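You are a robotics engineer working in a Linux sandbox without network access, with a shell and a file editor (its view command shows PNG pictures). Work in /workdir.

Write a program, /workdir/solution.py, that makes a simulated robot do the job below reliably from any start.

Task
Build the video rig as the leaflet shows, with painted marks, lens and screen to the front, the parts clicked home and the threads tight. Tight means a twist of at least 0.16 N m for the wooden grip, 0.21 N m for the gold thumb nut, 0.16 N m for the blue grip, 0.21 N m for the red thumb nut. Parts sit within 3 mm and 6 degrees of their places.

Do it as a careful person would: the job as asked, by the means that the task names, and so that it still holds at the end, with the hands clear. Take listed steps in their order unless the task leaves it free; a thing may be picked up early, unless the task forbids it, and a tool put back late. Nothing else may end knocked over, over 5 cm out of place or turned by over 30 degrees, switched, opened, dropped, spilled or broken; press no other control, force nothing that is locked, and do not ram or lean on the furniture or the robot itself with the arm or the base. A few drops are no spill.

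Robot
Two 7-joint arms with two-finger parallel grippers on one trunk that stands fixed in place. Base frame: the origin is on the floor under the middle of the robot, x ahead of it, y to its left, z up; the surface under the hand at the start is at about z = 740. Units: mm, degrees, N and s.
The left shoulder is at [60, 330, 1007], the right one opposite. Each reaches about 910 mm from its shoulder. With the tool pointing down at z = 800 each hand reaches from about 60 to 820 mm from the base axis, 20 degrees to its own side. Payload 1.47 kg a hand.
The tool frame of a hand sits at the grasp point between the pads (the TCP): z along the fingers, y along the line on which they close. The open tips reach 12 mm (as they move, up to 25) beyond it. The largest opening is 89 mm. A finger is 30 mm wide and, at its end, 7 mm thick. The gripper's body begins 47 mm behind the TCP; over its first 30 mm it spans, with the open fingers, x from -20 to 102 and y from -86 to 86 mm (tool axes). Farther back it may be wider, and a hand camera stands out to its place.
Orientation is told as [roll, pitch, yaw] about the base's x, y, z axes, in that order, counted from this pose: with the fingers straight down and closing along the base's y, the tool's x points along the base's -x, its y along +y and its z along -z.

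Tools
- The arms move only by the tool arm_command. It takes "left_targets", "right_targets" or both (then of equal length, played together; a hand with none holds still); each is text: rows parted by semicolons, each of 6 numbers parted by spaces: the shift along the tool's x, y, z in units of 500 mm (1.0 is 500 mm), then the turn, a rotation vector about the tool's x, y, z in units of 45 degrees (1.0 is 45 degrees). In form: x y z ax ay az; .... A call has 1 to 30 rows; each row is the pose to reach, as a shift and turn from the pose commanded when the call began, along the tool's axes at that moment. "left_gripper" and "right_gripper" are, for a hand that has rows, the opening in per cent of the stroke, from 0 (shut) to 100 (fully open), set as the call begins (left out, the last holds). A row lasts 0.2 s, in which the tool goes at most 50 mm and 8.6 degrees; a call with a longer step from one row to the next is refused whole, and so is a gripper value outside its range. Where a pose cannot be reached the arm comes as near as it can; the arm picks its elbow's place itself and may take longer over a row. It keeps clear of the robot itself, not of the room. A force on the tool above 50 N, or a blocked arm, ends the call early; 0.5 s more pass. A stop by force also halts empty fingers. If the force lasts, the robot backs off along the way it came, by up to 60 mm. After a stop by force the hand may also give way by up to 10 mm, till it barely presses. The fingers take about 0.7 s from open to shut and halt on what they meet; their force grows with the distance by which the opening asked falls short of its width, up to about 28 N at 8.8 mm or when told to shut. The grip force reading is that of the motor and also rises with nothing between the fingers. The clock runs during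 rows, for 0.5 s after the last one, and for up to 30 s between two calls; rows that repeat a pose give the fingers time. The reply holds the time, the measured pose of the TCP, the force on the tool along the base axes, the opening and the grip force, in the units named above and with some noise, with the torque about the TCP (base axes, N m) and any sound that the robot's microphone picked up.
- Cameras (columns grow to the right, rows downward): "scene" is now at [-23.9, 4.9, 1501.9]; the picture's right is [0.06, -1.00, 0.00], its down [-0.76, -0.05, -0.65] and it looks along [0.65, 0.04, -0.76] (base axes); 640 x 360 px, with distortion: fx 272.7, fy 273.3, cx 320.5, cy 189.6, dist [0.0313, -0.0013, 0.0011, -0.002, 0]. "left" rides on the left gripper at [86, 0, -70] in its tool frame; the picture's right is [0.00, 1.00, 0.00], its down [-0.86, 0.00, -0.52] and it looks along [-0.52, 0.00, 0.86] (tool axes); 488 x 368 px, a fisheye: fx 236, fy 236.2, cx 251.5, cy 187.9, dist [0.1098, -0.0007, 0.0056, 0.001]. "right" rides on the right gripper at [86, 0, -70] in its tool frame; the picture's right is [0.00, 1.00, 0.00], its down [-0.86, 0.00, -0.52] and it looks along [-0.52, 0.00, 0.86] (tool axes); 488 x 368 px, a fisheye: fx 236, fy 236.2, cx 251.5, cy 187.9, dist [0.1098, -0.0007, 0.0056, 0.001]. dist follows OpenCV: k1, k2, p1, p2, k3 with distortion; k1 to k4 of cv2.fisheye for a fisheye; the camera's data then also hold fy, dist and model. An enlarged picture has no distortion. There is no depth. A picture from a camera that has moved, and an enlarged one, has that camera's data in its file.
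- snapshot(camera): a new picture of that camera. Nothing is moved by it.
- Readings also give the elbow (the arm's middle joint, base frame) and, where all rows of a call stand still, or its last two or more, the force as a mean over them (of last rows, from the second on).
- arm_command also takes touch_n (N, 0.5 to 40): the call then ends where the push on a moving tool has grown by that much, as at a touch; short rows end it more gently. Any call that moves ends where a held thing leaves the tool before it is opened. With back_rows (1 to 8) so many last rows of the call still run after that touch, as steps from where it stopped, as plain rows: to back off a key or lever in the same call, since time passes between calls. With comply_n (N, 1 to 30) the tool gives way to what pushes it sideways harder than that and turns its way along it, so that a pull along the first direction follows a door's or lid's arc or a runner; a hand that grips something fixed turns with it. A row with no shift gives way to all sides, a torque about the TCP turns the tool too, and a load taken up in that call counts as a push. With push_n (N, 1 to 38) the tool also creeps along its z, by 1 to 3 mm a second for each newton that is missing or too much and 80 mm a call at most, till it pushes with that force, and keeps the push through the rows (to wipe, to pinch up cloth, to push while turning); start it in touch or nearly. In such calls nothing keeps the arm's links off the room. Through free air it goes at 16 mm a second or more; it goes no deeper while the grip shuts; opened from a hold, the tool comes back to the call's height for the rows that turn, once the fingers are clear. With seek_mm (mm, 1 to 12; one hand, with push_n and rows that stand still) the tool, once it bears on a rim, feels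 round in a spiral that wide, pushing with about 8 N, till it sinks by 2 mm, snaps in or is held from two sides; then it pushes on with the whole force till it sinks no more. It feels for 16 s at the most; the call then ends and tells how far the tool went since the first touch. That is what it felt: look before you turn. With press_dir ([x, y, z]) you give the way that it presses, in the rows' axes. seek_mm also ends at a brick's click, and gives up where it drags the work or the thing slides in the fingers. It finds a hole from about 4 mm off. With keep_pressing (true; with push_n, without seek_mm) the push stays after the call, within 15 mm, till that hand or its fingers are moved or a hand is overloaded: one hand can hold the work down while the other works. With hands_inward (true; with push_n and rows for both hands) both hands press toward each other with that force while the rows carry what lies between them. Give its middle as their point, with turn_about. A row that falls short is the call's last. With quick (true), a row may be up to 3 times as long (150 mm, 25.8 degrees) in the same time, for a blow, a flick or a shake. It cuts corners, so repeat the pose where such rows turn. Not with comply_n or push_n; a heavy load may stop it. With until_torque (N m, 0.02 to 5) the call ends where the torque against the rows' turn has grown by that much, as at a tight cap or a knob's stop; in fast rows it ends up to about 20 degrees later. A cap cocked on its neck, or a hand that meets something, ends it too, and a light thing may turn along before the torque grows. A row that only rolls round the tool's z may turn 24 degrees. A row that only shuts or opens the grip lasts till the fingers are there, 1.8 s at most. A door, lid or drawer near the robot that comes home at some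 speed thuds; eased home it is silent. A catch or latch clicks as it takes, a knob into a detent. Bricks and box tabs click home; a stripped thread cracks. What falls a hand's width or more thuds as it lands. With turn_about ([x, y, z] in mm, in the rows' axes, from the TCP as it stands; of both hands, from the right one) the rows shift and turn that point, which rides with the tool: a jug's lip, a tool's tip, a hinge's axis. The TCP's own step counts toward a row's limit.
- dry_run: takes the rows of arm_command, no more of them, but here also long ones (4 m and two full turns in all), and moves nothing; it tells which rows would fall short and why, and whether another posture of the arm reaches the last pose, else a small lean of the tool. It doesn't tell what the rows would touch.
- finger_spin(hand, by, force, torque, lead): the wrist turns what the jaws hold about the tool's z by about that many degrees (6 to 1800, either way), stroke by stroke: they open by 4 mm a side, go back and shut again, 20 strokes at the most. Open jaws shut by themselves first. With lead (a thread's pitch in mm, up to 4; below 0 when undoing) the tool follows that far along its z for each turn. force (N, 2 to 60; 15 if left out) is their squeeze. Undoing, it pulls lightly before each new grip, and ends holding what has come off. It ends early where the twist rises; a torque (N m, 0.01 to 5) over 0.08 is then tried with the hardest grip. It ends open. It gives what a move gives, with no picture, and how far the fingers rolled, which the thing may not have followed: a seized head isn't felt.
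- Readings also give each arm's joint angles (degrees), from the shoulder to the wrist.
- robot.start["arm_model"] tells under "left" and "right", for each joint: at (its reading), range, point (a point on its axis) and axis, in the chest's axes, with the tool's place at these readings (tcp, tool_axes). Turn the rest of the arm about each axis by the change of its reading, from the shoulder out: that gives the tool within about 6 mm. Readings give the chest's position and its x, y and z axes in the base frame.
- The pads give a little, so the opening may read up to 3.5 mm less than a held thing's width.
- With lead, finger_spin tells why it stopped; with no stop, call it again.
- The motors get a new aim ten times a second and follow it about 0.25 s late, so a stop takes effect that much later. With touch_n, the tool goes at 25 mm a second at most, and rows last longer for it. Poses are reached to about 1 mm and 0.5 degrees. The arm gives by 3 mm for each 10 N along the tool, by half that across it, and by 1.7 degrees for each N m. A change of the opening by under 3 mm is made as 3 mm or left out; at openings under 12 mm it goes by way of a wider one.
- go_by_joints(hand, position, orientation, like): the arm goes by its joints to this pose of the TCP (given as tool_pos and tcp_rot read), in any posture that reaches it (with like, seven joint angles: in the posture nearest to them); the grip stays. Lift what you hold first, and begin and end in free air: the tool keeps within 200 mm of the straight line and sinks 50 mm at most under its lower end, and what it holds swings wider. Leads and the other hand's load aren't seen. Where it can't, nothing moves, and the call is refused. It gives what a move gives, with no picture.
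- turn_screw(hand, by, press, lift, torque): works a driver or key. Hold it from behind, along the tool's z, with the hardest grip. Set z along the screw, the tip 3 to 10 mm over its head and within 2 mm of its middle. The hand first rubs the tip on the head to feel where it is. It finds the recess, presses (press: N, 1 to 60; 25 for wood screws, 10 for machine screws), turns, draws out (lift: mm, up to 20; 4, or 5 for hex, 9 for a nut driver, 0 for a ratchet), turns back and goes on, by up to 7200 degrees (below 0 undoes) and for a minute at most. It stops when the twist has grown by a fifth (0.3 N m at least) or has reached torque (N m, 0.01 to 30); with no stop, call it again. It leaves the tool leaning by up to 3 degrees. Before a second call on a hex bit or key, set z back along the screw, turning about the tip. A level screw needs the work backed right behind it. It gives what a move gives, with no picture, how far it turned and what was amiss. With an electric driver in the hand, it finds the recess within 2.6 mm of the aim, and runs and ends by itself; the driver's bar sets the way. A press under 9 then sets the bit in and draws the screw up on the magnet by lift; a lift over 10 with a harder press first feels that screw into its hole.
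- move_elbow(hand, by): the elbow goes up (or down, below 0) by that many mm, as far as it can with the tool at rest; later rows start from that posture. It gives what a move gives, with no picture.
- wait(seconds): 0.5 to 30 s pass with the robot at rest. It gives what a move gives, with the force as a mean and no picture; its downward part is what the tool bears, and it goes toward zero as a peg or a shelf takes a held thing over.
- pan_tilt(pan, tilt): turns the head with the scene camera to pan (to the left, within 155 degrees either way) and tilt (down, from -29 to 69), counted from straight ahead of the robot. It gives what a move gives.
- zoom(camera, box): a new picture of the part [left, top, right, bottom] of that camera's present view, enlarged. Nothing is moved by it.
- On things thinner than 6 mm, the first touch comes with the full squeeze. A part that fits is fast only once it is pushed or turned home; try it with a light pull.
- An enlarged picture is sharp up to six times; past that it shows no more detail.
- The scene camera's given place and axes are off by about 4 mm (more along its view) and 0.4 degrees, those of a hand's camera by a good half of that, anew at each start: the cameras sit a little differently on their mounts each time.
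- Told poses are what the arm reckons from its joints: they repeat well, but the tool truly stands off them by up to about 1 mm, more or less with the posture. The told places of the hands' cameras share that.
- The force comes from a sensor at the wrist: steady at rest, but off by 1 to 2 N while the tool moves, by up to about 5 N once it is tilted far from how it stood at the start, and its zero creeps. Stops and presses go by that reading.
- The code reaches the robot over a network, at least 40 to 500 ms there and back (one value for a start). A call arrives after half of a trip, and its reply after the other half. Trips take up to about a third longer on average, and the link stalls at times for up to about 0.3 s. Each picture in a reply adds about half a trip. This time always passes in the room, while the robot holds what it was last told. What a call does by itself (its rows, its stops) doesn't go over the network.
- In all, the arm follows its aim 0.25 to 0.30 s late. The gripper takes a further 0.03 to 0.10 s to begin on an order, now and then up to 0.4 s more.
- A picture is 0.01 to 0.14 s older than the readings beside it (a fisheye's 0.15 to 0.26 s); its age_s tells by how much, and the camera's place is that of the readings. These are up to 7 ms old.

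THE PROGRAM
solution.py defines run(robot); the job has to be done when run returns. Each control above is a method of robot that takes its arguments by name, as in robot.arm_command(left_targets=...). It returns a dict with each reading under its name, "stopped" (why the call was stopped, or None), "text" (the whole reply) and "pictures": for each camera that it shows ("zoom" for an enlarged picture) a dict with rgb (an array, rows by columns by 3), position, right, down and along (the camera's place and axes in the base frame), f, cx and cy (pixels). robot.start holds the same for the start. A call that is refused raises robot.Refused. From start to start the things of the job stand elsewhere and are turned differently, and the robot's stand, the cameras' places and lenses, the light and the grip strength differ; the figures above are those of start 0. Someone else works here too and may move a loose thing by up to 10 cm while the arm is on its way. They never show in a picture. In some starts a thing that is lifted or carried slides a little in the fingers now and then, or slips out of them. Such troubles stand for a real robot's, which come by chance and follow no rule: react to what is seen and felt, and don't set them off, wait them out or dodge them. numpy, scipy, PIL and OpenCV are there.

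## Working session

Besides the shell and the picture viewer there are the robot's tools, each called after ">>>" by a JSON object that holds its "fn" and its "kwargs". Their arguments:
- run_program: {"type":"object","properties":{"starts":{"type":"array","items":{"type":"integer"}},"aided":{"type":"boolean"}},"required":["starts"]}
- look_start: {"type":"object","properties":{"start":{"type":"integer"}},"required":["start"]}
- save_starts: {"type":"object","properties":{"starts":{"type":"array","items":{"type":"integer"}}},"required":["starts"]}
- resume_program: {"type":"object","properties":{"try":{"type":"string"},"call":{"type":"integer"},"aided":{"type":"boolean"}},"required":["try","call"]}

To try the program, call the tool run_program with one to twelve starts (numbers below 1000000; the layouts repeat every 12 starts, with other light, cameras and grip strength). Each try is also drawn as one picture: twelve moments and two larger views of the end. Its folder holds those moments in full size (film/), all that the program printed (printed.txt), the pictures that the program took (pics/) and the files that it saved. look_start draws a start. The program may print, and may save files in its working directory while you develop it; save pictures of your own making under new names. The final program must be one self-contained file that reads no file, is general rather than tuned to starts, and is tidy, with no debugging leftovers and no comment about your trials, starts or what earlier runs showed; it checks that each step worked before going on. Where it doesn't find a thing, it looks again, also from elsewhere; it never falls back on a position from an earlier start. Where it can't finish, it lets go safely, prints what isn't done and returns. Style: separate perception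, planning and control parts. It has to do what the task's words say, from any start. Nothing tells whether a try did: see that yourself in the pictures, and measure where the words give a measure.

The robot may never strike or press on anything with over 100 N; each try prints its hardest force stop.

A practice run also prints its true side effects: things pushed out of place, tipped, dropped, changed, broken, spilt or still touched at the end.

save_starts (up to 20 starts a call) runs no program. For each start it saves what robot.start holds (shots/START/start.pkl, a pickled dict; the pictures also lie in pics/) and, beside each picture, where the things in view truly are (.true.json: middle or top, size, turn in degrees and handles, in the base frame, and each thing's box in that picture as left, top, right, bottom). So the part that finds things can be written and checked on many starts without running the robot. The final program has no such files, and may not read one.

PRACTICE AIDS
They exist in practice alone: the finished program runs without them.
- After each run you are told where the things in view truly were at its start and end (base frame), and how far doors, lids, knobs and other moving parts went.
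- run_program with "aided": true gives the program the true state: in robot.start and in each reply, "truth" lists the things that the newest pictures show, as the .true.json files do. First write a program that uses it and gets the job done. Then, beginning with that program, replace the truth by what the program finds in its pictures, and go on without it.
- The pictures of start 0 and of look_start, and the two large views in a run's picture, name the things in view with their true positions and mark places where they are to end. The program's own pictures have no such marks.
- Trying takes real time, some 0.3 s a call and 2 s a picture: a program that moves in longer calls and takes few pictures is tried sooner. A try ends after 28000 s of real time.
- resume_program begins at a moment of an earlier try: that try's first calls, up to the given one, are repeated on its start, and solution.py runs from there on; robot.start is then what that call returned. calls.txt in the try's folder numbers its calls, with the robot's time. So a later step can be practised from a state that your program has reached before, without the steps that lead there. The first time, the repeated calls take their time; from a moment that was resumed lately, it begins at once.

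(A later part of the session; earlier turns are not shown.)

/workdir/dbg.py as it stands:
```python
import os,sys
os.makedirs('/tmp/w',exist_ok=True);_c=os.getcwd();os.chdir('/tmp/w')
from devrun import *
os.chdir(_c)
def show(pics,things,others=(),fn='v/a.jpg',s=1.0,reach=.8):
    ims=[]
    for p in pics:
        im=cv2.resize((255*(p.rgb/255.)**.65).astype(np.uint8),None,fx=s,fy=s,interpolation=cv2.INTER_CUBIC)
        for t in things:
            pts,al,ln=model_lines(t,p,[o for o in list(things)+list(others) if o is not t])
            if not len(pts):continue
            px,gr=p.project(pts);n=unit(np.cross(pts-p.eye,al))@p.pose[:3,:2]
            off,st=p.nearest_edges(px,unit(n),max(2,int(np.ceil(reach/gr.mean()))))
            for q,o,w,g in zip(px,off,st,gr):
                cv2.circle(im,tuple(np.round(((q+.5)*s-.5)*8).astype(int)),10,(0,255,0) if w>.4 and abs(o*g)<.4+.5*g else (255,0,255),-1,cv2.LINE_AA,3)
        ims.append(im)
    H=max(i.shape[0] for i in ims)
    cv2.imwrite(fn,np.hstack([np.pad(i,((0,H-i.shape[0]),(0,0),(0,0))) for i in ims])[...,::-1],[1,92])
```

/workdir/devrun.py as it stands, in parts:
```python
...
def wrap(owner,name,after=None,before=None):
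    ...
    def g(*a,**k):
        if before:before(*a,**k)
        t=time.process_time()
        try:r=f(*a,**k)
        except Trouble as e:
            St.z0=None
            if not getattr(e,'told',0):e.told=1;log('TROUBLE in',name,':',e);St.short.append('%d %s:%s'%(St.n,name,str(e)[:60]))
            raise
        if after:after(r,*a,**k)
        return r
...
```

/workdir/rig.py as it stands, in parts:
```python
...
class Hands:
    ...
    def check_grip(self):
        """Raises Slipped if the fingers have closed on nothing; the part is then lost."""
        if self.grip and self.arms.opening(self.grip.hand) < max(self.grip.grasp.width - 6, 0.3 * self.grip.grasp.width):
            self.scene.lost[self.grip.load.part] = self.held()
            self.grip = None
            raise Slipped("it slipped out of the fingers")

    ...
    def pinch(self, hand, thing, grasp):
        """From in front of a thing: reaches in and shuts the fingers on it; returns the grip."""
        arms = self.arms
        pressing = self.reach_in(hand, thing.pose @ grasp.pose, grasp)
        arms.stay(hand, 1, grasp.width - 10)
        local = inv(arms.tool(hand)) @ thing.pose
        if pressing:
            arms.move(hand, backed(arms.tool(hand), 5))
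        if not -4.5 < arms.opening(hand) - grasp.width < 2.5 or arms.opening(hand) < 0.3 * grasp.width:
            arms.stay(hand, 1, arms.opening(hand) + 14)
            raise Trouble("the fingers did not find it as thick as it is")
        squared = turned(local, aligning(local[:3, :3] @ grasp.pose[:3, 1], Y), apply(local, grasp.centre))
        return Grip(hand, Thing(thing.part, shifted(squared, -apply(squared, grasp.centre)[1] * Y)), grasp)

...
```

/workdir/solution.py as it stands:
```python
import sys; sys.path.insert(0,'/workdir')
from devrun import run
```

>>> {"fn": "run_program", "kwargs": {"starts": [20,22,29,33], "aided": true}}

```text
start 20: the program ran to its end; ended at 1140 s after 575 calls; force stops 0; side effects: none; picture: runs/035_start20/film.png
truly, at the start (base frame, mm): rig base plate middle [695.0, 30.0, 760.0], turned -90.0 degrees; yellow filter middle [780.0, 380.0, 794.0], turned -90.0 degrees; purple filter middle [780.0, 270.0, 794.0], turned -90.0 degrees; lens hood middle [600.0, 404.0, 788.0], turned -114.0 degrees; top bar middle [472.0, 66.0, 758.0], turned -70.0 degrees; white diffuser middle [780.0, -345.0, 779.0], turned -90.0 degrees; release plate middle [600.0, 200.0, 758.0], turned -90.0 degrees; white camera middle [715.0, 252.0, 791.0], turned -90.0 degrees; orange battery middle [486.0, 425.0, 753.0], turned 106.0 degrees; memory card middle [540.0, 280.0, 764.0], turned -90.0 degrees; bubble level middle [426.0, 352.0, 751.0], turned 108.0 degrees; filter holder middle [677.0, 451.0, 772.0], turned -81.0 degrees; wooden grip middle [710.0, -191.0, 763.0], turned -101.0 degrees; gold thumb nut middle [646.0, -399.0, 749.0], turned 126.0 degrees; blue grip middle [767.0, -160.0, 763.0], turned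 -123.0 degrees; red thumb nut middle [549.0, -337.0, 755.0], turned 77.0 degrees
truly, at the end (base frame, mm): rig base plate middle [695.0, 30.0, 760.0], turned -90.0 degrees; yellow filter middle [780.0, 380.0, 794.0], turned -90.0 degrees; purple filter middle [780.0, 270.0, 794.0], turned -90.0 degrees; lens hood middle [600.0, 404.0, 788.0], turned -114.0 degrees; top bar middle [472.0, 66.0, 758.0], turned -70.0 degrees; white diffuser middle [780.0, -345.0, 779.0], turned -90.0 degrees; release plate middle [600.0, 200.0, 758.0], turned -90.0 degrees; white camera middle [715.0, 252.0, 791.0], turned -90.0 degrees; orange battery middle [469.0, 420.0, 747.0], turned 106.0 degrees; memory card middle [480.0, -165.0, 746.0], turned 51.0 degrees; bubble level middle [426.0, 352.0, 751.0], turned 108.0 degrees; filter holder middle [677.0, 452.0, 772.0], turned -81.0 degrees; wooden grip middle [710.0, -191.0, 763.0], turned -101.0 degrees; gold thumb nut middle [646.0, -400.0, 749.0], turned 126.0 degrees; blue grip middle [767.0, -160.0, 763.0], turned -123.0 degrees; red thumb nut middle [549.0, -337.0, 755.0], turned 77.0 degrees
built 2 calls 575 real 1020  troubles 26

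start 22: the program ran to its end; ended at 1217 s after 636 calls; force stops 0; side effects: none; picture: runs/035_start22/film.png
truly, at the start (base frame, mm): rig base plate middle [695.0, 30.0, 760.0], turned -90.0 degrees; yellow filter middle [780.0, 380.0, 794.0], turned -90.0 degrees; purple filter middle [780.0, 270.0, 794.0], turned -90.0 degrees; lens hood middle [607.0, 419.0, 788.0], turned -91.0 degrees; top bar middle [426.0, 115.0, 751.0], turned 103.0 degrees; white diffuser middle [780.0, -345.0, 779.0], turned -90.0 degrees; release plate middle [600.0, 200.0, 758.0], turned -90.0 degrees; white camera middle [670.0, 255.0, 791.0], turned -90.0 degrees; orange battery middle [582.0, 302.0, 755.0], turned -104.0 degrees; memory card middle [540.0, 280.0, 764.0], turned -90.0 degrees; bubble level middle [370.0, 382.0, 751.0], turned 39.0 degrees; filter holder middle [715.0, 425.0, 774.0], turned 120.0 degrees; wooden grip middle [780.0, -140.0, 821.0], turned -90.0 degrees; gold thumb nut middle [635.0, -135.0, 755.0], turned -90.0 degrees; blue grip middle [705.0, -140.0, 821.0], turned -90.0 degrees; red thumb nut middle [589.0, -162.0, 755.0], turned -159.0 degrees
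truly, at the end (base frame, mm): rig base plate middle [695.0, 30.0, 760.0], turned -90.0 degrees; yellow filter middle [780.0, 380.0, 794.0], turned -90.0 degrees; purple filter middle [780.0, 270.0, 794.0], turned -90.0 degrees; lens hood middle [607.0, 419.0, 788.0], turned -91.0 degrees; top bar middle [426.0, 115.0, 751.0], turned 103.0 degrees; white diffuser middle [780.0, -345.0, 779.0], turned -90.0 degrees; release plate middle [600.0, 200.0, 758.0], turned -90.0 degrees; white camera middle [670.0, 255.0, 791.0], turned -90.0 degrees; orange battery middle [562.0, 319.0, 755.0], turned -104.0 degrees; memory card middle [470.0, 158.0, 741.0], turned -179.0 degrees; bubble level middle [370.0, 382.0, 751.0], turned 39.0 degrees; filter holder middle [715.0, 425.0, 774.0], turned 120.0 degrees; wooden grip middle [780.0, -140.0, 821.0], turned -90.0 degrees; gold thumb nut middle [635.0, -135.0, 755.0], turned -90.0 degrees; blue grip middle [705.0, -140.0, 821.0], turned -90.0 degrees; red thumb nut middle [589.0, -162.0, 755.0], turned -159.0 degrees
built 2 calls 636 real 1029  troubles 24

start 29: the program ran to its end; ended at 1178 s after 582 calls; force stops 0; side effects: none; picture: runs/035_start29/film.png
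truly, at the start (base frame, mm): rig base plate middle [695.0, 30.0, 760.0], turned -90.0 degrees; yellow filter middle [780.0, 380.0, 794.0], turned -90.0 degrees; purple filter middle [780.0, 270.0, 794.0], turned -90.0 degrees; lens hood middle [505.0, 399.0, 785.0], turned 90.0 degrees; top bar middle [525.0, 30.0, 759.0], turned -90.0 degrees; white diffuser middle [780.0, -345.0, 779.0], turned -90.0 degrees; release plate middle [600.0, 200.0, 758.0], turned -90.0 degrees; white camera middle [670.0, 255.0, 791.0], turned -90.0 degrees; orange battery middle [581.0, 318.0, 755.0], turned -120.0 degrees; memory card middle [540.0, 280.0, 764.0], turned -90.0 degrees; bubble level middle [450.0, 386.0, 751.0], turned -38.0 degrees; filter holder middle [694.0, 374.0, 774.0], turned 48.0 degrees; wooden grip middle [780.0, -140.0, 821.0], turned -90.0 degrees; gold thumb nut middle [644.0, -231.0, 755.0], turned -167.0 degrees; blue grip middle [705.0, -140.0, 821.0], turned -90.0 degrees; red thumb nut middle [507.0, -230.0, 755.0], turned -83.0 degrees
truly, at the end (base frame, mm): rig base plate middle [695.0, 30.0, 760.0], turned -90.0 degrees; yellow filter middle [780.0, 380.0, 794.0], turned -90.0 degrees; purple filter middle [780.0, 270.0, 794.0], turned -90.0 degrees; lens hood middle [505.0, 399.0, 785.0], turned 90.0 degrees; top bar middle [525.0, 30.0, 759.0], turned -90.0 degrees; white diffuser middle [780.0, -345.0, 779.0], turned -90.0 degrees; release plate middle [600.0, 200.0, 758.0], turned -90.0 degrees; white camera middle [670.0, 255.0, 791.0], turned -90.0 degrees; orange battery middle [584.0, 296.0, 755.0], turned -120.0 degrees; memory card middle [485.0, -314.0, 746.0], turned -89.0 degrees; bubble level middle [450.0, 386.0,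 751.0], turned -38.0 degrees; filter holder middle [694.0, 374.0, 774.0], turned 48.0 degrees; wooden grip middle [780.0, -140.0, 821.0], turned -90.0 degrees; gold thumb nut middle [644.0, -231.0, 755.0], turned -167.0 degrees; blue grip middle [705.0, -140.0, 821.0], turned -90.0 degrees; red thumb nut middle [507.0, -230.0, 755.0], turned -83.0 degrees
built 2 calls 582 real 1034  troubles 34

start 33: the program ran to its end; ended at 1116 s after 612 calls; force stops 0; side effects: none; picture: runs/035_start33/film.png
truly, at the start (base frame, mm): rig base plate middle [690.0, 118.0, 760.0], turned -90.0 degrees; yellow filter middle [774.0, 468.0, 794.0], turned -90.0 degrees; purple filter middle [775.0, 358.0, 794.0], turned -90.0 degrees; lens hood middle [482.0, 388.0, 784.0], turned 77.0 degrees; top bar middle [438.0, 134.0, 757.0], turned -57.0 degrees; white diffuser middle [775.0, -257.0, 779.0], turned -90.0 degrees; release plate middle [595.0, 288.0, 758.0], turned -90.0 degrees; white camera middle [691.0, 354.0, 791.0], turned -74.0 degrees; orange battery middle [522.0, 488.0, 770.0], turned -82.0 degrees; memory card middle [535.0, 368.0, 764.0], turned -90.0 degrees; bubble level middle [364.0, 454.0, 751.0], turned -144.0 degrees; filter holder middle [658.0, 491.0, 774.0], turned 178.0 degrees; wooden grip middle [775.0, -52.0, 821.0], turned -90.0 degrees; gold thumb nut middle [630.0, -47.0, 755.0], turned -90.0 degrees; blue grip middle [682.0, -52.0, 821.0], turned -178.0 degrees; red thumb nut middle [604.0, -121.0, 755.0], turned 84.0 degrees
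truly, at the end (base frame, mm): rig base plate middle [690.0, 118.0, 760.0], turned -90.0 degrees; yellow filter middle [774.0, 468.0, 794.0], turned -90.0 degrees; purple filter middle [775.0, 358.0, 794.0], turned -90.0 degrees; lens hood middle [482.0, 388.0, 784.0], turned 77.0 degrees; top bar middle [438.0, 134.0, 757.0], turned -57.0 degrees; white diffuser middle [775.0, -257.0, 779.0], turned -90.0 degrees; release plate middle [595.0, 288.0, 758.0], turned -90.0 degrees; white camera middle [691.0, 355.0, 791.0], turned -74.0 degrees; orange battery middle [516.0, 525.0, 770.0], turned -82.0 degrees; memory card middle [550.0, -141.0, 755.0], turned -81.0 degrees; bubble level middle [364.0, 454.0, 751.0], turned -144.0 degrees; filter holder middle [658.0, 491.0, 774.0], turned 178.0 degrees; wooden grip middle [775.0, -52.0, 821.0], turned -90.0 degrees; gold thumb nut middle [630.0, -47.0, 755.0], turned -90.0 degrees; blue grip middle [682.0, -52.0, 821.0], turned -178.0 degrees; red thumb nut middle [604.0, -121.0, 755.0], turned 84.0 degrees
built 2 calls 612 real 1053  troubles 20
```

```bash
cd /workdir; for s in 20 22 29 33; do echo == $s; grep -h "EXP\|PLAN\|TROUBLE" runs/035_start$s/log.txt | grep -v "in persist" | sed 's/memory card //; s/TROUBLE in/T/; s/centre.*//; s/cost.*//; s/lean //; s/it slipped out of the fingers/slip/; s/the fingers did not find it as thick as it is/thick/; s/PLAN //; s/y 23.8//; s/\.[0-9]//g' | cut -c1-60 | tr '\n' ';' | cut -c1-1800; echo; done
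```

```text
== 20
65 left x 2 0/0 final ;74 EXP HELD ok;76 EXP drop at (504 209 797);104 slide left (499 200 773) (509 218 773) 112;117 slide left (510 218 773) (509 218 773) 11;131 left  0/45 HANDOVER ;135 left  0/45 HANDOVER ;160 EXP HELD ok;162 EXP drop at (561 119 797);195 slide left (571 114 774) (509 198 774) 31;209 slide left (517 195 773) (509 218 773) 1;223 slide left (510 217 773) (509 218 773) 1;237 left  0/45 HANDOVER ;261 EXP HELD ok;263 EXP drop at (471 -84 789);290 T plan_transfer : no grasp is free;290 drag 0 left 15 (-30 0 0);304 right x 2 38/0 final ;310 T plan_transfer : no grasp is free;310 drag 0 left 0 (-30 0 0);326 right  0/0 to (485 -361 748) ;357 left  0/0 to (487 238 748) ;376 left  0/45 HANDOVER ;404 EXP HELD ok;406 EXP drop at (483 -221 789);435 T plan_transfer : no grasp is free;435 drag 0 left 15 (-5 29 0);449 right  13/0 to (486 -161 748) ;455 T plan_transfer : no grasp is free;455 drag 1 left 15 (5 29 0);471 T plan_transfer : no grasp is free;471 drag 0 left 15 (3 19 0);489 right  14/0 to (486 -181 748) ;497 T plan_transfer : no grasp is free;497 drag 1 left 15 (3 19 0);512 T plan_transfer : no grasp is free;512 drag 0 left 15 (-3 19 0);528 T plan_transfer : no grasp is free;528 drag 1 left 0 (-3 19 0);544 drag 0 mic mount right 0 (-38 32 0);559 EXP drag mic mount (-28 25 0);559 drag 2 orange battery left 0 (-37 -13 0);575 EXP drag orange battery (-17 -5 -5);

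== 22
65 left x 2 0/0 final ;74 EXP HELD ok;76 EXP drop at (501 199 799);103 slide left (499 188 775) (507 199 775) 89;117 left  0/45 HANDOVER ;143 EXP HELD ok;145 EXP drop at (484 -182 791);172 T plan_transfer : no grasp is free;172 drag 0 left 15 (-15 -12 0);211 right  0/0 to (487 -320 750) ;249 right  0/0 to (487 -320 750) ;288 right  0/0 to (487 -320 750) ;301 T go : slip;335 right  0/0 to (487 -320 750) ;346 T take : slip;376 right  0/0 to (487 -320 750) ;387 T take : thick;388 left  0/0 to (487 -220 750) ;401 T take : thick;402 right  0/0 to (487 -320 750) ;415 T take : thick;416 left  0/0 to (487 -220 750) ;431 T take : thick;432 left  0/0 to (487 -220 750) ;453 right  0/45 HANDOVER ;480 EXP HELD ok;482 EXP drop at (521 146 799);509 slide left (512 141 775) (507 159 775) 147;523 slide left (511 158 775) (507 179 775) 27;537 left  0/45 HANDOVER ;562 EXP HELD ok;564 EXP drop at (477 123 791);596 T plan_transfer : no grasp is free;596 drag 0 left 0 (-7 44 0);609 drag 0 mic mount left 0 (-15 12 0);623 EXP drag mic mount (-4 0 -3);623 drag 2 orange battery left 0 (-19 16 0);636 EXP drag orange battery (-20 16 -0);

== 29
65 left x 2 0/0 final ;73 EXP HELD ok;75 EXP drop at (653 444 799);102 slide left (646 439 775) (634 440 775) 5;116 left  0/45 HANDOVER ;140 EXP HELD ok;142 EXP drop at (624 -314 799);168 right  0/0 to (487 -340 750) ;181 T go : slip;208 right  0/0 to (487 -340 750) ;219 T take : thick;220 right  0/0 to (634 -396 750) ;235 T go : slip;260 right  0/0 to (487 -340 750) ;271 T take : thick;272 right  0/0 to (487 -340 750) ;291 right  0/45 HANDOVER ;317 EXP HELD ok;319 EXP drop at (577 27 799);345 left  0/0 to (487 260 750) ;358 T take : thick;359 left  0/0 to (634 462 750) ;365 left  0/0 to (614 462 750) ;371 T take : the fingers met something on their way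 in;372 left  0/0 to (487 260 750) ;380 T take : the fingers met something on their way in;381 left  0/0 to (614 462 750) ;389 T take : the fingers met something on their way in;390 left  0/0 to (487 260 750) ;398 T take : the fingers met something on their way in;399 left  0/0 to (614 462 750) ;407 T take : the fingers met something on their way in;408 right  0/0 to (395 15 742) ;421 T take : thick;422 left  0/0 to (487 260 750) ;445 left  0/45 HANDOVER ;470 EXP HELD ok;472 EXP drop at (619 -342 799);501 right  0/0 to (487 -320 750) ;520 right  0/45 HANDOVER ;524 T plan_transfer : no grasp is free;524 drag 0 right 0 (-18 6 0);538 T plan_transfer : no grasp is free;538 drag 0 right 15 (-15 12 0);550 drag 0 mic mount left 0 (15 12 0);567 EXP drag mic mount (3 3 -1);567 drag 2 orange battery left 0 (4 -24 0);582 EXP drag orange battery (3 -22 -0);

== 33
65 left x 2 15/15 final ;74 EXP HELD ok;76 EXP drop at (559 -44 798);105 slide left (559 -57 774) (503 -92 774) 147;119 right  0/45 HANDOVER ;145 EXP HELD ok;147 EXP drop at (568 70 798);182 slide left (575 63 774) (503 228 774) 37;197 left x 2 28/0 final ;201 left  0/0 to (481 -92 749) ;212 T take : thick;213 slide left (522 210 775) (503 228 775) 7;227 slide left (507 230 775) (503 228 775) 3;241 right  0/45 HANDOVER ;269 EXP HELD ok;271 EXP drop at (559 130 798);298 slide left (554 121 775) (503 228 775) 129;312 slide left (507 226 774) (503 228 774) 10;326 right  0/45 HANDOVER ;354 EXP HELD ok;355 T go : the arm cannot go that way;358 T go : the arm cannot go that way;375 left x 2 0/0 final ;379 left x 2 17/37 HANDOVER ;408 left x 2 15/45 HANDOVER ;435 left x 2 15/45 HANDOVER ;439 left x 2 30/68 HANDOVER ;463 EXP HELD ok;465 T go : slip;490 T plan_transfer : no grasp is free;490 microphone right y 20 0/0 aside to (386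 -15 740) ;520 microphone right y 20 0/0 aside to (386 -15 740) ;537 T plan_transfer : no grasp is free;537 drag 0 left 15 (-55 0 0);582 drag 0 mic mount right 0 (20 0 0);596 EXP drag mic mount (6 3 0);596 drag 2 orange battery left 0 (-6 39 0);612 EXP drag orange battery (-6 39 -0);
```

```bash
cd /workdir; awk '$1>=211 && $1<=250' runs/035_start22/log.txt | grep -v "facing\|gripper=100" | cut -c1-140; echo; awk '$1>=345 && $1<=380' runs/035_start29/log.txt | grep -v "facing\|gripper=100" | cut -c1-140
```

```text
211  recheck memory (420.2 -123.1 742.1) up(1.00 -0.00 -0.00) yaw 131 err(0.2 -0.1 1.1) moved(0.7) v7/4
211 TROUBLE in persist : no headway with the memory card
211 PLAN memory card right y 23.8 lean 0/0 to (487.5 -320.4 750.3) cost 15.3 centre (0.0 0.0 14.3)
213    r r16 gripper=39.1 (417.6 -121.5 825.9) (0.0 0.3 131.0) F (0.6 -0.1 0.2)  w 34.3
215  recheck NONE 
215  recheck NONE 
217    r r16  (302.6 -621.5 1059.5) (-0.3 0.0 130.6) F (0.4 0.3 -0.9)  w 34.3
224    r r2  (405.1 3.9 947.0) (-33.7 -3.0 -5.1) F (0.2 0.8 -0.8)  w 88.8
227    r r24  (329.0 -450.5 1030.7) (9.2 -1.8 -169.1) F (0.7 0.4 -0.5)  w 88.8
229    r r10  (300.6 -620.0 1061.8) (0.2 0.2 130.0) F (0.7 0.6 -0.4)  w 88.8
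230    r go_b  (299.5 -619.8 1059.8) (0.0 0.0 129.8) F (0.8 0.2 0.0)  w 88.8
235    r r27  (298.2 -620.5 1057.9) (-0.2 -0.2 129.7) F (0.6 0.4 -0.6)  w 88.8
243    r r2  (462.6 -75.5 835.9) (-33.9 -2.7 -25.3) F (-0.1 0.3 -0.6)  w 88.8
246    r r24  (333.6 -510.9 1016.6) (6.5 -1.3 170.6) F (0.3 0.7 -0.5)  w 88.8
248    r r7  (301.0 -619.1 1061.2) (0.1 0.3 130.0) F (0.6 0.1 -0.2)  w 88.8
249  recheck memory (420.1 -123.0 742.1) up(1.00 -0.00 -0.00) yaw 131 err(0.1 -0.0 1.1) moved(0.3) v7/4
249 PLAN memory card right y 23.8 lean 0/0 to (487.5 -320.4 750.3) cost 15.3 centre (0.0 0.0 14.3)

345  recheck memory (574.1 26.8 749.8) up(1.00 -0.00 0.00) yaw 47 err(1.1 0.8 0.8) moved(0.3) v7/4
345 TROUBLE in persist : no headway with the memory card
345 PLAN memory card left y 23.8 lean 0/0 to (487.5 260.0 750.0) cost 15.8 centre (0.0 0.0 14.3)
347    l r21 gripper=39.1 (551.3 79.1 852.7) (0.5 -0.1 62.8) F (-0.3 0.8 0.0)  w 34.9
349    l r3  (574.9 27.8 833.2) (0.4 0.0 47.3) F (-0.3 1.0 -0.1)  w 34.9
351  recheck memory (573.8 26.7 750.0) up(1.00 0.00 0.00) yaw 47 err(0.8 0.7 1.0) moved(0.4) v7/7
352    l r1  (575.0 27.6 813.6) (-0.5 0.0 46.8) F (-0.3 0.9 0.1)  w 34.9
353    l r7 touch_n=4 (575.1 28.4 780.1) (0.0 0.0 47.1) F (0.0 0.7 -0.1)  w 34.9
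354    l r11 touch_n=2 (575.2 28.2 772.6) (0.0 0.0 47.1) F (-0.3 0.9 0.0)  w 34.9 touch11
355    l r4 push_n=8 (576.5 26.6 772.3) (-0.4 -0.1 47.1) F (-0.2 1.0 7.1) T-0.20 0.06 0.01 w 34.9
356    l r1 gripper=15.5 (576.6 26.9 775.4) (-0.1 -0.1 47.0) F (-0.7 1.3 1.0)  w 14.1 stopped in row 1 (left hand): the held thing left the 
357    l r1  (576.5 27.1 779.2) (-0.1 -0.1 47.0) F (-0.2 1.1 -0.2)  w 14.1
358    l r1 gripper=31.6 (576.6 27.0 779.2) (-0.1 -0.1 47.0) F (-0.2 0.8 -0.4)  w 28.2
358 TROUBLE in take : the fingers did not find it as thick as it is
359    l r3  (576.8 26.5 825.0) (-0.2 -0.1 47.0) F (-0.1 0.9 -0.4)  w 28.2
359 TROUBLE in persist : no headway with the memory card
359 PLAN memory card left y 23.8 lean 0/0 to (634.0 462.5 750.0) cost 16.0 centre (0.0 0.0 14.3)
361    l r21 gripper=39.1 (574.9 28.2 833.6) (0.1 -0.1 -148.7) F (0.0 1.0 -0.5)  w 35.2
363    l r3  (574.7 27.9 834.0) (-0.2 0.1 -132.8) F (-0.1 0.7 -0.2)  w 35.2
365  recheck memory (581.2 20.6 750.1) up(1.00 0.00 0.00) yaw 48 err(1.2 1.6 1.1) moved(9.5) v2/7
365 PLAN memory card left y 23.8 lean 0/0 to (614.0 462.5 750.0) cost 16.4 centre (0.0 0.0 14.3)
367    l r2 gripper=39.1 (582.8 22.4 834.8) (-0.1 0.0 -132.3) F (0.0 0.8 -0.7)  w 35.2
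369  recheck memory (581.3 20.9 749.9) up(1.00 0.00 -0.00) yaw 48 err(1.3 1.9 0.9) moved(0.3) v4/2
370    l r1  (581.7 22.2 812.6) (0.1 -0.1 -132.4) F (-0.1 0.3 -0.2)  w 35.2
371    l r7 touch_n=4 (582.6 21.5 784.9) (0.3 -0.1 -132.4) F (-0.4 1.2 0.5)  w 35.2 touch7
371 TROUBLE in take : the fingers met something on their way in
372    l r4  (582.1 21.5 829.4) (0.3 -0.1 -132.4) F (0.0 1.0 -0.8)  w 35.2
372 TROUBLE in persist : no headway with the memory card
372 PLAN memory card left y 23.8 lean 0/0 to (487.5 260.0 750.0) cost 18.3 centre (0.0 0.0 14.3)
374    l r21 gripper=39.1 (583.2 21.8 834.4) (0.0 -0.1 63.3) F (-0.4 0.6 -0.5)  w 35.2
376    l r3  (582.6 22.4 834.5) (0.1 -0.1 47.4) F (-0.2 1.2 -0.7)  w 35.2
378  recheck memory (580.8 20.5 750.0) up(1.00 0.00 0.00) yaw 47 err(0.8 1.5 1.0) moved(0.6) v6/4
379    l r1  (581.8 21.1 813.6) (0.0 -0.1 47.4) F (-0.2 0.7 0.2)  w 35.2
380    l r7 touch_n=4 (582.0 21.5 784.4) (0.0 -0.1 47.5) F (-0.4 1.0 0.5)  w 35.2 touch7
380 TROUBLE in take : the fingers met something on their way in
```

```bash
cd /workdir && wc -l src/*.py && cat dev.cfg | head -30 && cat build.py && grep -n "def ways_out" -A70 src/f_planning.py
```

```text
   273 src/a_common.py
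   261 src/b_parts.py
    66 src/c_robot.py
   198 src/d_perception.py
   554 src/e_finding.py
   141 src/e_tracking.py
   845 src/f_planning.py
   447 src/g_control.py
   673 src/h_job.py
  3458 total
keep=1
def script(b,G):
    import numpy as np,time
    from functools import partial
    rig=G['rig'];log=G['log'];K=rig.KIT;card=K[5];sc=b.scene
    rng=np.random.default_rng(int(abs(sc.loose[card].pose[1,3])*100))
    for p in K[1:3]:sc.rig[p]=rig.Thing(p,sc.seat(p))
    t0=time.time()
    def put_in(target):
        b.shunned.clear();h=b.hands;g=h.grip;log('EXP HELD ok')
        ob=sc.obstacles()
        for _ in range(500):
            p=np.array([rng.uniform(470,680),rng.uniform(-150,450) if g.hand=='left' else rng.uniform(-400,200),0.])
            if np.linalg.norm(ob.points[:,:2]-p[:2],axis=1).min()>35:break
        p[2]=sc.ground.height(p)+50
        T=rig.upright_tool(p+25*rig.Z,180+rng.uniform(-70,70))@rig.pose(R=rig.rot(20*rig.X))
        h.travel(g.hand,T);log('EXP drop at',G['f1'](p))
        b.arms.stay(g.hand,1,30);b.arms.stay(g.hand,1,0);h.check_grip()
    b.put_in=put_in
    n=0
    while time.time()-t0<750:
        n+=1
        try:b.persist(card,partial(b.advance,card),1)
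        except rig.Trouble:pass
    if b.hands.grip:b.get_rid()
    nb=rig.neighbours;rig.neighbours=lambda *a:[]
    for part,v in((K[14],0),(K[3],2)):
        b.vain_drags=v
        try:
            m=sc.loose[part].middle;b.make_room(part);log('EXP drag',part.name,G['f1'](sc.loose[part].middle-m))
import glob,sys
def text(upto='z'):
    return ''.join(open(f).read() for f in sorted(glob.glob('/workdir/src/*.py')) if f.split('/')[-1][0]<=upto)
if __name__=='__main__':
    t=text();open('/workdir/rig.py','w').write(t)
    if len(sys.argv)>1:open('/workdir/solution.py','w').write(t)
    print(len(t.split('\n')),'lines')
771:def ways_out(thing, scene, obstacles):
772-    """Shifts along the ground by which a part could slide into the open; the best come first."""
773-    skin, rated = thinned(thing.skin, 200), []
774-    heights = obstacles.points[:, 2]
775-    tree = cKDTree(obstacles.points[(heights > skin[:, 2].min() + 3) & (heights < skin[:, 2].max() + 40)])
776-    least = min(tree.query(skin)[0].min(), 3.0) - 1
777-    for direction in rot(np.outer(range(0, 360, 20), Z)) @ X:
778-        for length in range(5, 75, 5):
779-            there = shifted(thing.pose, length * direction)
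780-            distances = tree.query(skin + length * direction, distance_upper_bound=45)[0].clip(0, 45)
781-            if distances.min() < least or scene.ground.clearance(thing.part, there) < -3 or there[0, 3] < 320:
782-                break
783-            if length >= 20:
784-                remoteness = min(np.linalg.norm(there[:2, 3] - shoulder(hand)[:2]) for hand in HANDS)
785-                rated.append((distances.min() + distances.mean() - length / 10 - max(remoteness - 600, 0) / 2, length * direction))
786-    return [shift for _, shift in sorted(rated, key=lambda pair: -pair[0])]
787-
788-
789-def drags(thing, obstacles, point, shifts):
790-    """For the easiest way to touch this point of a part: the hand, its pose and the shifts that it can make from there."""
791-    for hand, tool in itertools.islice(pressing_poses(thing, point, np.eye(3), list(HANDS), (0, 15, -15, 30, -30, 45, -45)), 900):
792-        if all(obstacles.room(hand, T, 0.0) > 1 for T in (tool, backed(tool, 20), backed(tool, 40))):
793-            free = [shift for shift in shifts if all(reaches(hand, T, 8) and obstacles.room(hand, T, 0.0) > 1
794-                                                     for T in line(tool, shifted(tool, shift), 12)[::-1])]
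795-            if free:
796-                return hand, tool, free
797-    return None
798-
799-
800-def plan_drag(thing, scene, failures):
801-    """A hand, and the poses from which and to which its shut fingertips, on the top of a part, draw that into the open.
802-    After failures, other places and directions are tried."""
803-    part, skin, random = thing.part, thing.skin, np.random.default_rng(failures)
804-    obstacles = scene.obstacles(part).near(thing.middle, 380)
805-    shifts = ways_out(thing, scene, obstacles)
806-    shifts = list(random.permutation(shifts)[:30]) if failures > 1 else shifts[:90:3]
807-    off_centre = np.linalg.norm((skin - apply(thing.pose, part.bulk[0]))[:, :2], axis=1)
808-    room = cKDTree(obstacles.points[:, :2]).query(skin[:, :2], distance_upper_bound=40)[0].clip(0, 40)
809-    height = skin[:, 2] + skin[:, :2] @ random.normal(0, 0.35 * min(failures, 3), 2)
810-    for merit in (-0.4 * off_centre, -1.5 * off_centre, room - 0.4 * off_centre) if shifts else ():
811-        found = drags(thing, obstacles, skin[np.argmax(height + merit)], shifts)
812-        if found:
813-            hand, tool, shifts = found
814-            ends = (Thing(part, come_to_rest(Thing(part, shifted(thing.pose, shift)), scene.ground)) for shift in shifts[:8])
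815-            shift = next((shift for shift, end in zip(shifts, ends) if Regrasps(end, scene).can_pick()), shifts[0])
816-            return hand, tool, shifted(tool, shift)
817-    raise Blocked("no grasp is free, and it cannot be drawn into the open")
818-
819-
820-def plan_slide(thing, scene):
821-    """For a wafer that lies flat on the mat: a hand, and the poses from which and to which its shut fingertips slide it
822-    till its foot juts over the edge. None if it is no such part, juts out already, or has no clear way."""
823-    part, ground, up = thing.part, scene.ground, np.sign(thing.pose[2, 0])
824-    on_mat = thickness(part) < WAFER and np.abs(thing.skin[:, 2] - ground.level - MAT_THICKNESS - 1).max() < 4
825-    beside_foot = apply(thing.pose, np.outer((-1, 1), (part.shape.high[1] + 12.5) * Y) + 5.3 * Z)
826-    if not on_mat or ground.inside_mat(beside_foot).max() < -4:
827-        return None
828-    obstacles = scene.obstacles(part)
829-    least = min(obstacles.room_for(part, thing.pose), 5) - 1
830-    origin = part.shape.middle + 6 * Z + up * (thickness(part) / 2 + fingertip(0)) * X
831-    holds = [pose(origin, np.c_[side * up * Y, -side * Z, -up * X]) for side in (-1, 1)]
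832-    for goal in ledges(thing, scene)[:30]:
833-        way = np.array([thing.pose, *line(thing.pose, shifted(goal, (thing.pose[2, 3] - goal[2, 3]) * Z), 10)])
834-        for hand, hold in itertools.product(HANDS, holds) if all(obstacles.room_for(part, T) > least for T in way) else ():
835-            tools = way @ hold
836-            if (reaches(hand, np.array([backed(tools[0], 40), *tools, backed(tools[-1], STANDOFF)])).all()
837-                    and np.abs(np.diff(posture(hand, tools)[1])).max() < 90 and all(obstacles.room(hand, T, 0.0) > 2 for T in tools)):
838-                return hand, tools[0], tools[-1]
839-    return None
840-
841-
```

```bash
cd /workdir && grep -n "def plan_drag" -A90 src/f_planning.py; cat edit1.py
```

```text
800:def plan_drag(thing, scene, failures):
801-    """A hand, and the poses from which and to which its shut fingertips, on the top of a part, draw that into the open.
802-    After failures, other places and directions are tried."""
803-    part, skin, random = thing.part, thing.skin, np.random.default_rng(failures)
804-    obstacles = scene.obstacles(part).near(thing.middle, 380)
805-    shifts = ways_out(thing, scene, obstacles)
806-    shifts = list(random.permutation(shifts)[:30]) if failures > 1 else shifts[:90:3]
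807-    off_centre = np.linalg.norm((skin - apply(thing.pose, part.bulk[0]))[:, :2], axis=1)
808-    room = cKDTree(obstacles.points[:, :2]).query(skin[:, :2], distance_upper_bound=40)[0].clip(0, 40)
809-    height = skin[:, 2] + skin[:, :2] @ random.normal(0, 0.35 * min(failures, 3), 2)
810-    for merit in (-0.4 * off_centre, -1.5 * off_centre, room - 0.4 * off_centre) if shifts else ():
811-        found = drags(thing, obstacles, skin[np.argmax(height + merit)], shifts)
812-        if found:
813-            hand, tool, shifts = found
814-            ends = (Thing(part, come_to_rest(Thing(part, shifted(thing.pose, shift)), scene.ground)) for shift in shifts[:8])
815-            shift = next((shift for shift, end in zip(shifts, ends) if Regrasps(end, scene).can_pick()), shifts[0])
816-            return hand, tool, shifted(tool, shift)
817-    raise Blocked("no grasp is free, and it cannot be drawn into the open")
818-
819-
820-def plan_slide(thing, scene):
821-    """For a wafer that lies flat on the mat: a hand, and the poses from which and to which its shut fingertips slide it
822-    till its foot juts over the edge. None if it is no such part, juts out already, or has no clear way."""
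823-    part, ground, up = thing.part, scene.ground, np.sign(thing.pose[2, 0])
824-    on_mat = thickness(part) < WAFER and np.abs(thing.skin[:, 2] - ground.level - MAT_THICKNESS - 1).max() < 4
825-    beside_foot = apply(thing.pose, np.outer((-1, 1), (part.shape.high[1] + 12.5) * Y) + 5.3 * Z)
826-    if not on_mat or ground.inside_mat(beside_foot).max() < -4:
827-        return None
828-    obstacles = scene.obstacles(part)
829-    least = min(obstacles.room_for(part, thing.pose), 5) - 1
830-    origin = part.shape.middle + 6 * Z + up * (thickness(part) / 2 + fingertip(0)) * X
831-    holds = [pose(origin, np.c_[side * up * Y, -side * Z, -up * X]) for side in (-1, 1)]
832-    for goal in ledges(thing, scene)[:30]:
833-        way = np.array([thing.pose, *line(thing.pose, shifted(goal, (thing.pose[2, 3] - goal[2, 3]) * Z), 10)])
834-        for hand, hold in itertools.product(HANDS, holds) if all(obstacles.room_for(part, T) > least for T in way) else ():
835-            tools = way @ hold
836-            if (reaches(hand, np.array([backed(tools[0], 40), *tools, backed(tools[-1], STANDOFF)])).all()
837-                    and np.abs(np.diff(posture(hand, tools)[1])).max() < 90 and all(obstacles.room(hand, T, 0.0) > 2 for T in tools)):
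838-                return hand, tools[0], tools[-1]
839-    return None
840-
841-
842-def pushing_pose(hand):
843-    """The tool's pose, in the base plate's frame, in which shut fingers lie against the plate's front edge."""
844-    R = rot(-8 * Y) @ rot(180 * Z) @ DOWN
845-    return pose((PLATE.shape.low[0], 100 * SIDE[hand], 7) - R @ [15, 0, fingertip(0)], R)
import re
def sub(fn,a,b):
    s=open(fn).read();assert s.count(a)==1,(fn,a,s.count(a));open(fn,'w').write(s.replace(a,b))
def cut(fn,a,z,b):
    s=open(fn).read();i=s.index(a);j=s.index(z,i) if z else len(s);open(fn,'w').write(s[:i]+b+s[j:])
```

```bash
cd /workdir && grep -n "class Ground" -A60 src/*.py | cut -d- -f3- | head -90; grep -n "def come_to_rest" -A32 src/f_planning.py; cat p3.py
```

```text
src/e_finding.py:130:class Ground:
    """The table and the mat on it."""
    level: float
    centre: np.ndarray
    axes: np.ndarray
    half: np.ndarray

    def inside_mat(self, points):
        """How far inside the mat's edge the points are."""
        return (self.half - np.abs((points[..., :2] - self.centre) @ self.axes)).min(-1)

    def height(self, points, radius=0.0):
        """The least height within this radius of each point."""
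        return self.level + MAT_THICKNESS * (self.inside_mat(points) > radius)

    def clearance(self, part, poses):
        """How far above the ground a part is in these poses."""
        points = apply(poses, feet(part))
        return (points[..., 2] - self.height(points)).min(-1)

    def settled(self, part, poses):
        return shifted(poses, np.multiply.outer(-self.clearance(part, poses), Z))

    def mat(self, margin=0.0):
        flat = self.centre + np.array(list(itertools.product((-1, 1), repeat=2))) * (self.half + margin) @ self.axes.T
        return np.c_[flat, np.full(4, self.level + MAT_THICKNESS)]


class Relief(Ground):
    """The ground with the tops of things on it, given as points."""
    PITCH = 4.0

    def __init__(self, ground, points):
        super().__init__(ground.level, ground.centre, ground.axes, ground.half)
        self.origin = points[:, :2].min(0) - 1.5 * self.PITCH
        cells = ((points[:, :2] - self.origin) / self.PITCH).astype(int)
        self.tops = np.zeros(cells.max(0) + 2)
        np.maximum.at(self.tops, tuple(cells.T), points[:, 2])

    def height(self, points, radius=0.0):
        cells = np.clip((points[..., :2] - self.origin) / self.PITCH, 0, np.subtract(self.tops.shape, 1)).astype(int)
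        return np.maximum(super().height(points, radius), self.tops[cells[..., 0], cells[..., 1]])


def find_ground(views, level):
    xs, ys = np.arange(250, 1050, 2.0), np.arange(-800, 800, 2.0)
    votes = sum(view.from_above(np.where(view.distance("mat") < 10, 1, -0.6) * view.open, xs, ys, level + MAT_THICKNESS)
                for view in views)
    green = solid(votes > 0.3, 4).view(np.uint8)
    count, labels, stats, _ = cv2.connectedComponentsWithStats(cv2.dilate(green, np.ones((15, 15))))
    if count < 2:
        raise Trouble("the mat is not in view")
    i, j = np.nonzero(green * (labels == 1 + stats[1:, cv2.CC_STAT_AREA].argmax()))
    points = np.c_[xs[i], ys[j]]
    axes = rot(cv2.minAreaRect(points.astype(np.float32))[2] * Z)[:2, :2]
    low, high = np.percentile(points @ axes, [0.15, 99.85], axis=0)
    return Ground(level, axes @ (low + high) / 2, axes, (high - low) / 2 + 1)


@lru_cache(None)
def feet(part):
659:def come_to_rest(thing, ground):
660-    """The pose in which a part will lie that has been let go on the ground."""
661-    turn = aligning(thing.pose[:3, :3] @ tumbled(thing.part, -thing.pose[2, :3]), -Z)
662-    return ground.settled(thing.part, turned(thing.pose, turn * (np.linalg.norm(turn) > 12), thing.middle))
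663-
664-
665-class Tumbles(Regrasps):
666-    """The last resort for a part that can be picked up, but not brought to its seat: it is put down so that it tips over."""
667-
668-    def __init__(self, thing, scene, shunned=(), spread=11.0):
669-        super().__init__(thing, scene, shunned, spread)
670-        self.costs[1] = np.zeros((1, 2, len(self.grasps)), np.float32)
671-        self.checked = set(itertools.product([1], [0], range(2), range(len(self.grasps))))
672-
673-    def first_transfer(self, aside=False):
674-        part, here, downs = self.part, self.sites[0], sphere(30)
675-        ends = tumbled(part, downs)
676-        other = angle(ends[:, None], part.spins[:, :3, :3] @ -here[2, :3]).min(1) > 30
677-        upright = angle(ends, -Z) < 10
678-        choices = [[-here[2, :3]]] if aside else [downs[other & upright & (angle(downs, -Z) < 50)], downs[other]]
679-        for faces in choices if aside or here[2, 2] < 0.98 else ():
680-            if len(faces):
681-                self.add_stops([here[:3, 3], 470 * X + np.sign(here[1, 3]) * 280 * Y], list(faces))
682-                transfer = self.search(1)
683-                if transfer:
684-                    return transfer
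685-        return None
686-
687-
688-def plan_transfer(thing, scene, shunned, aside):
689-    """The next transfer of a loose part: by way of the table if that will do, else by way of the other hand."""
690-    for kind, spread in itertools.product((Regrasps, Handovers, Tumbles), (11.0, 6.0)):
691-        planner = kind(thing, scene, shunned, spread)
from dbg import *
b,_=undump(sys.argv[1]);base=b.scene
def d(tr):
    a,b=tr.source@tr.grasp.pose,tr.target@tr.grasp.pose
    return '%s%s%.0f%s %.0f/%.0f'%(tr.hand[0],'xyz'[np.abs(tr.grasp.pose[:3,1]).argmax()],tr.grasp.width,'s'*int(tr.grasp.skim),lean(a),lean(b))
rng=np.random.default_rng(int(sys.argv[2]))
for i in map(int,sys.argv[3:]):
    part=KIT[i];out=[]
    for down,top in part.faces:
        sc=base.ahead(part);t0=time.time()
        for _ in range(50):
            R=rot(rng.uniform(0,360)*Z)@rot(aligning(down,-Z));T=sc.ground.settled(part,pose(np.array([rng.uniform(340,700),rng.uniform(-400,400),0])-R@part.shape.middle,R))
            if sc.obstacles(part).room_for(part,T)>15 and np.ptp(sc.ground.height(apply(T,feet(part))))<1:break
        sc.loose[part]=Thing(part,T);o=[]
        for k in range(4):
            try:tr=rig.plan_transfer.__closure__ and plan_transfer(sc.loose[part],sc,[],False)
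            except Blocked:o.append('NONE@'+f1(T[:2,3]));break
            o.append(d(tr)+(' (%.0f)'%tr.cost if k==0 else ''))
            if tr.onward:o.append('H '+d(tr.onward))
            if tr.final or tr.onward:break
            sc.loose[part]=Thing(part,tr.target)
        out.append('%s %s%s'%(''.join('%+d'%round(x) for x in down),'>'.join(o),' %.0fs'%(time.time()-t0) if time.time()-t0>8 else ''))
    print(part.name[:8],' | '.join(out),flush=True)
```

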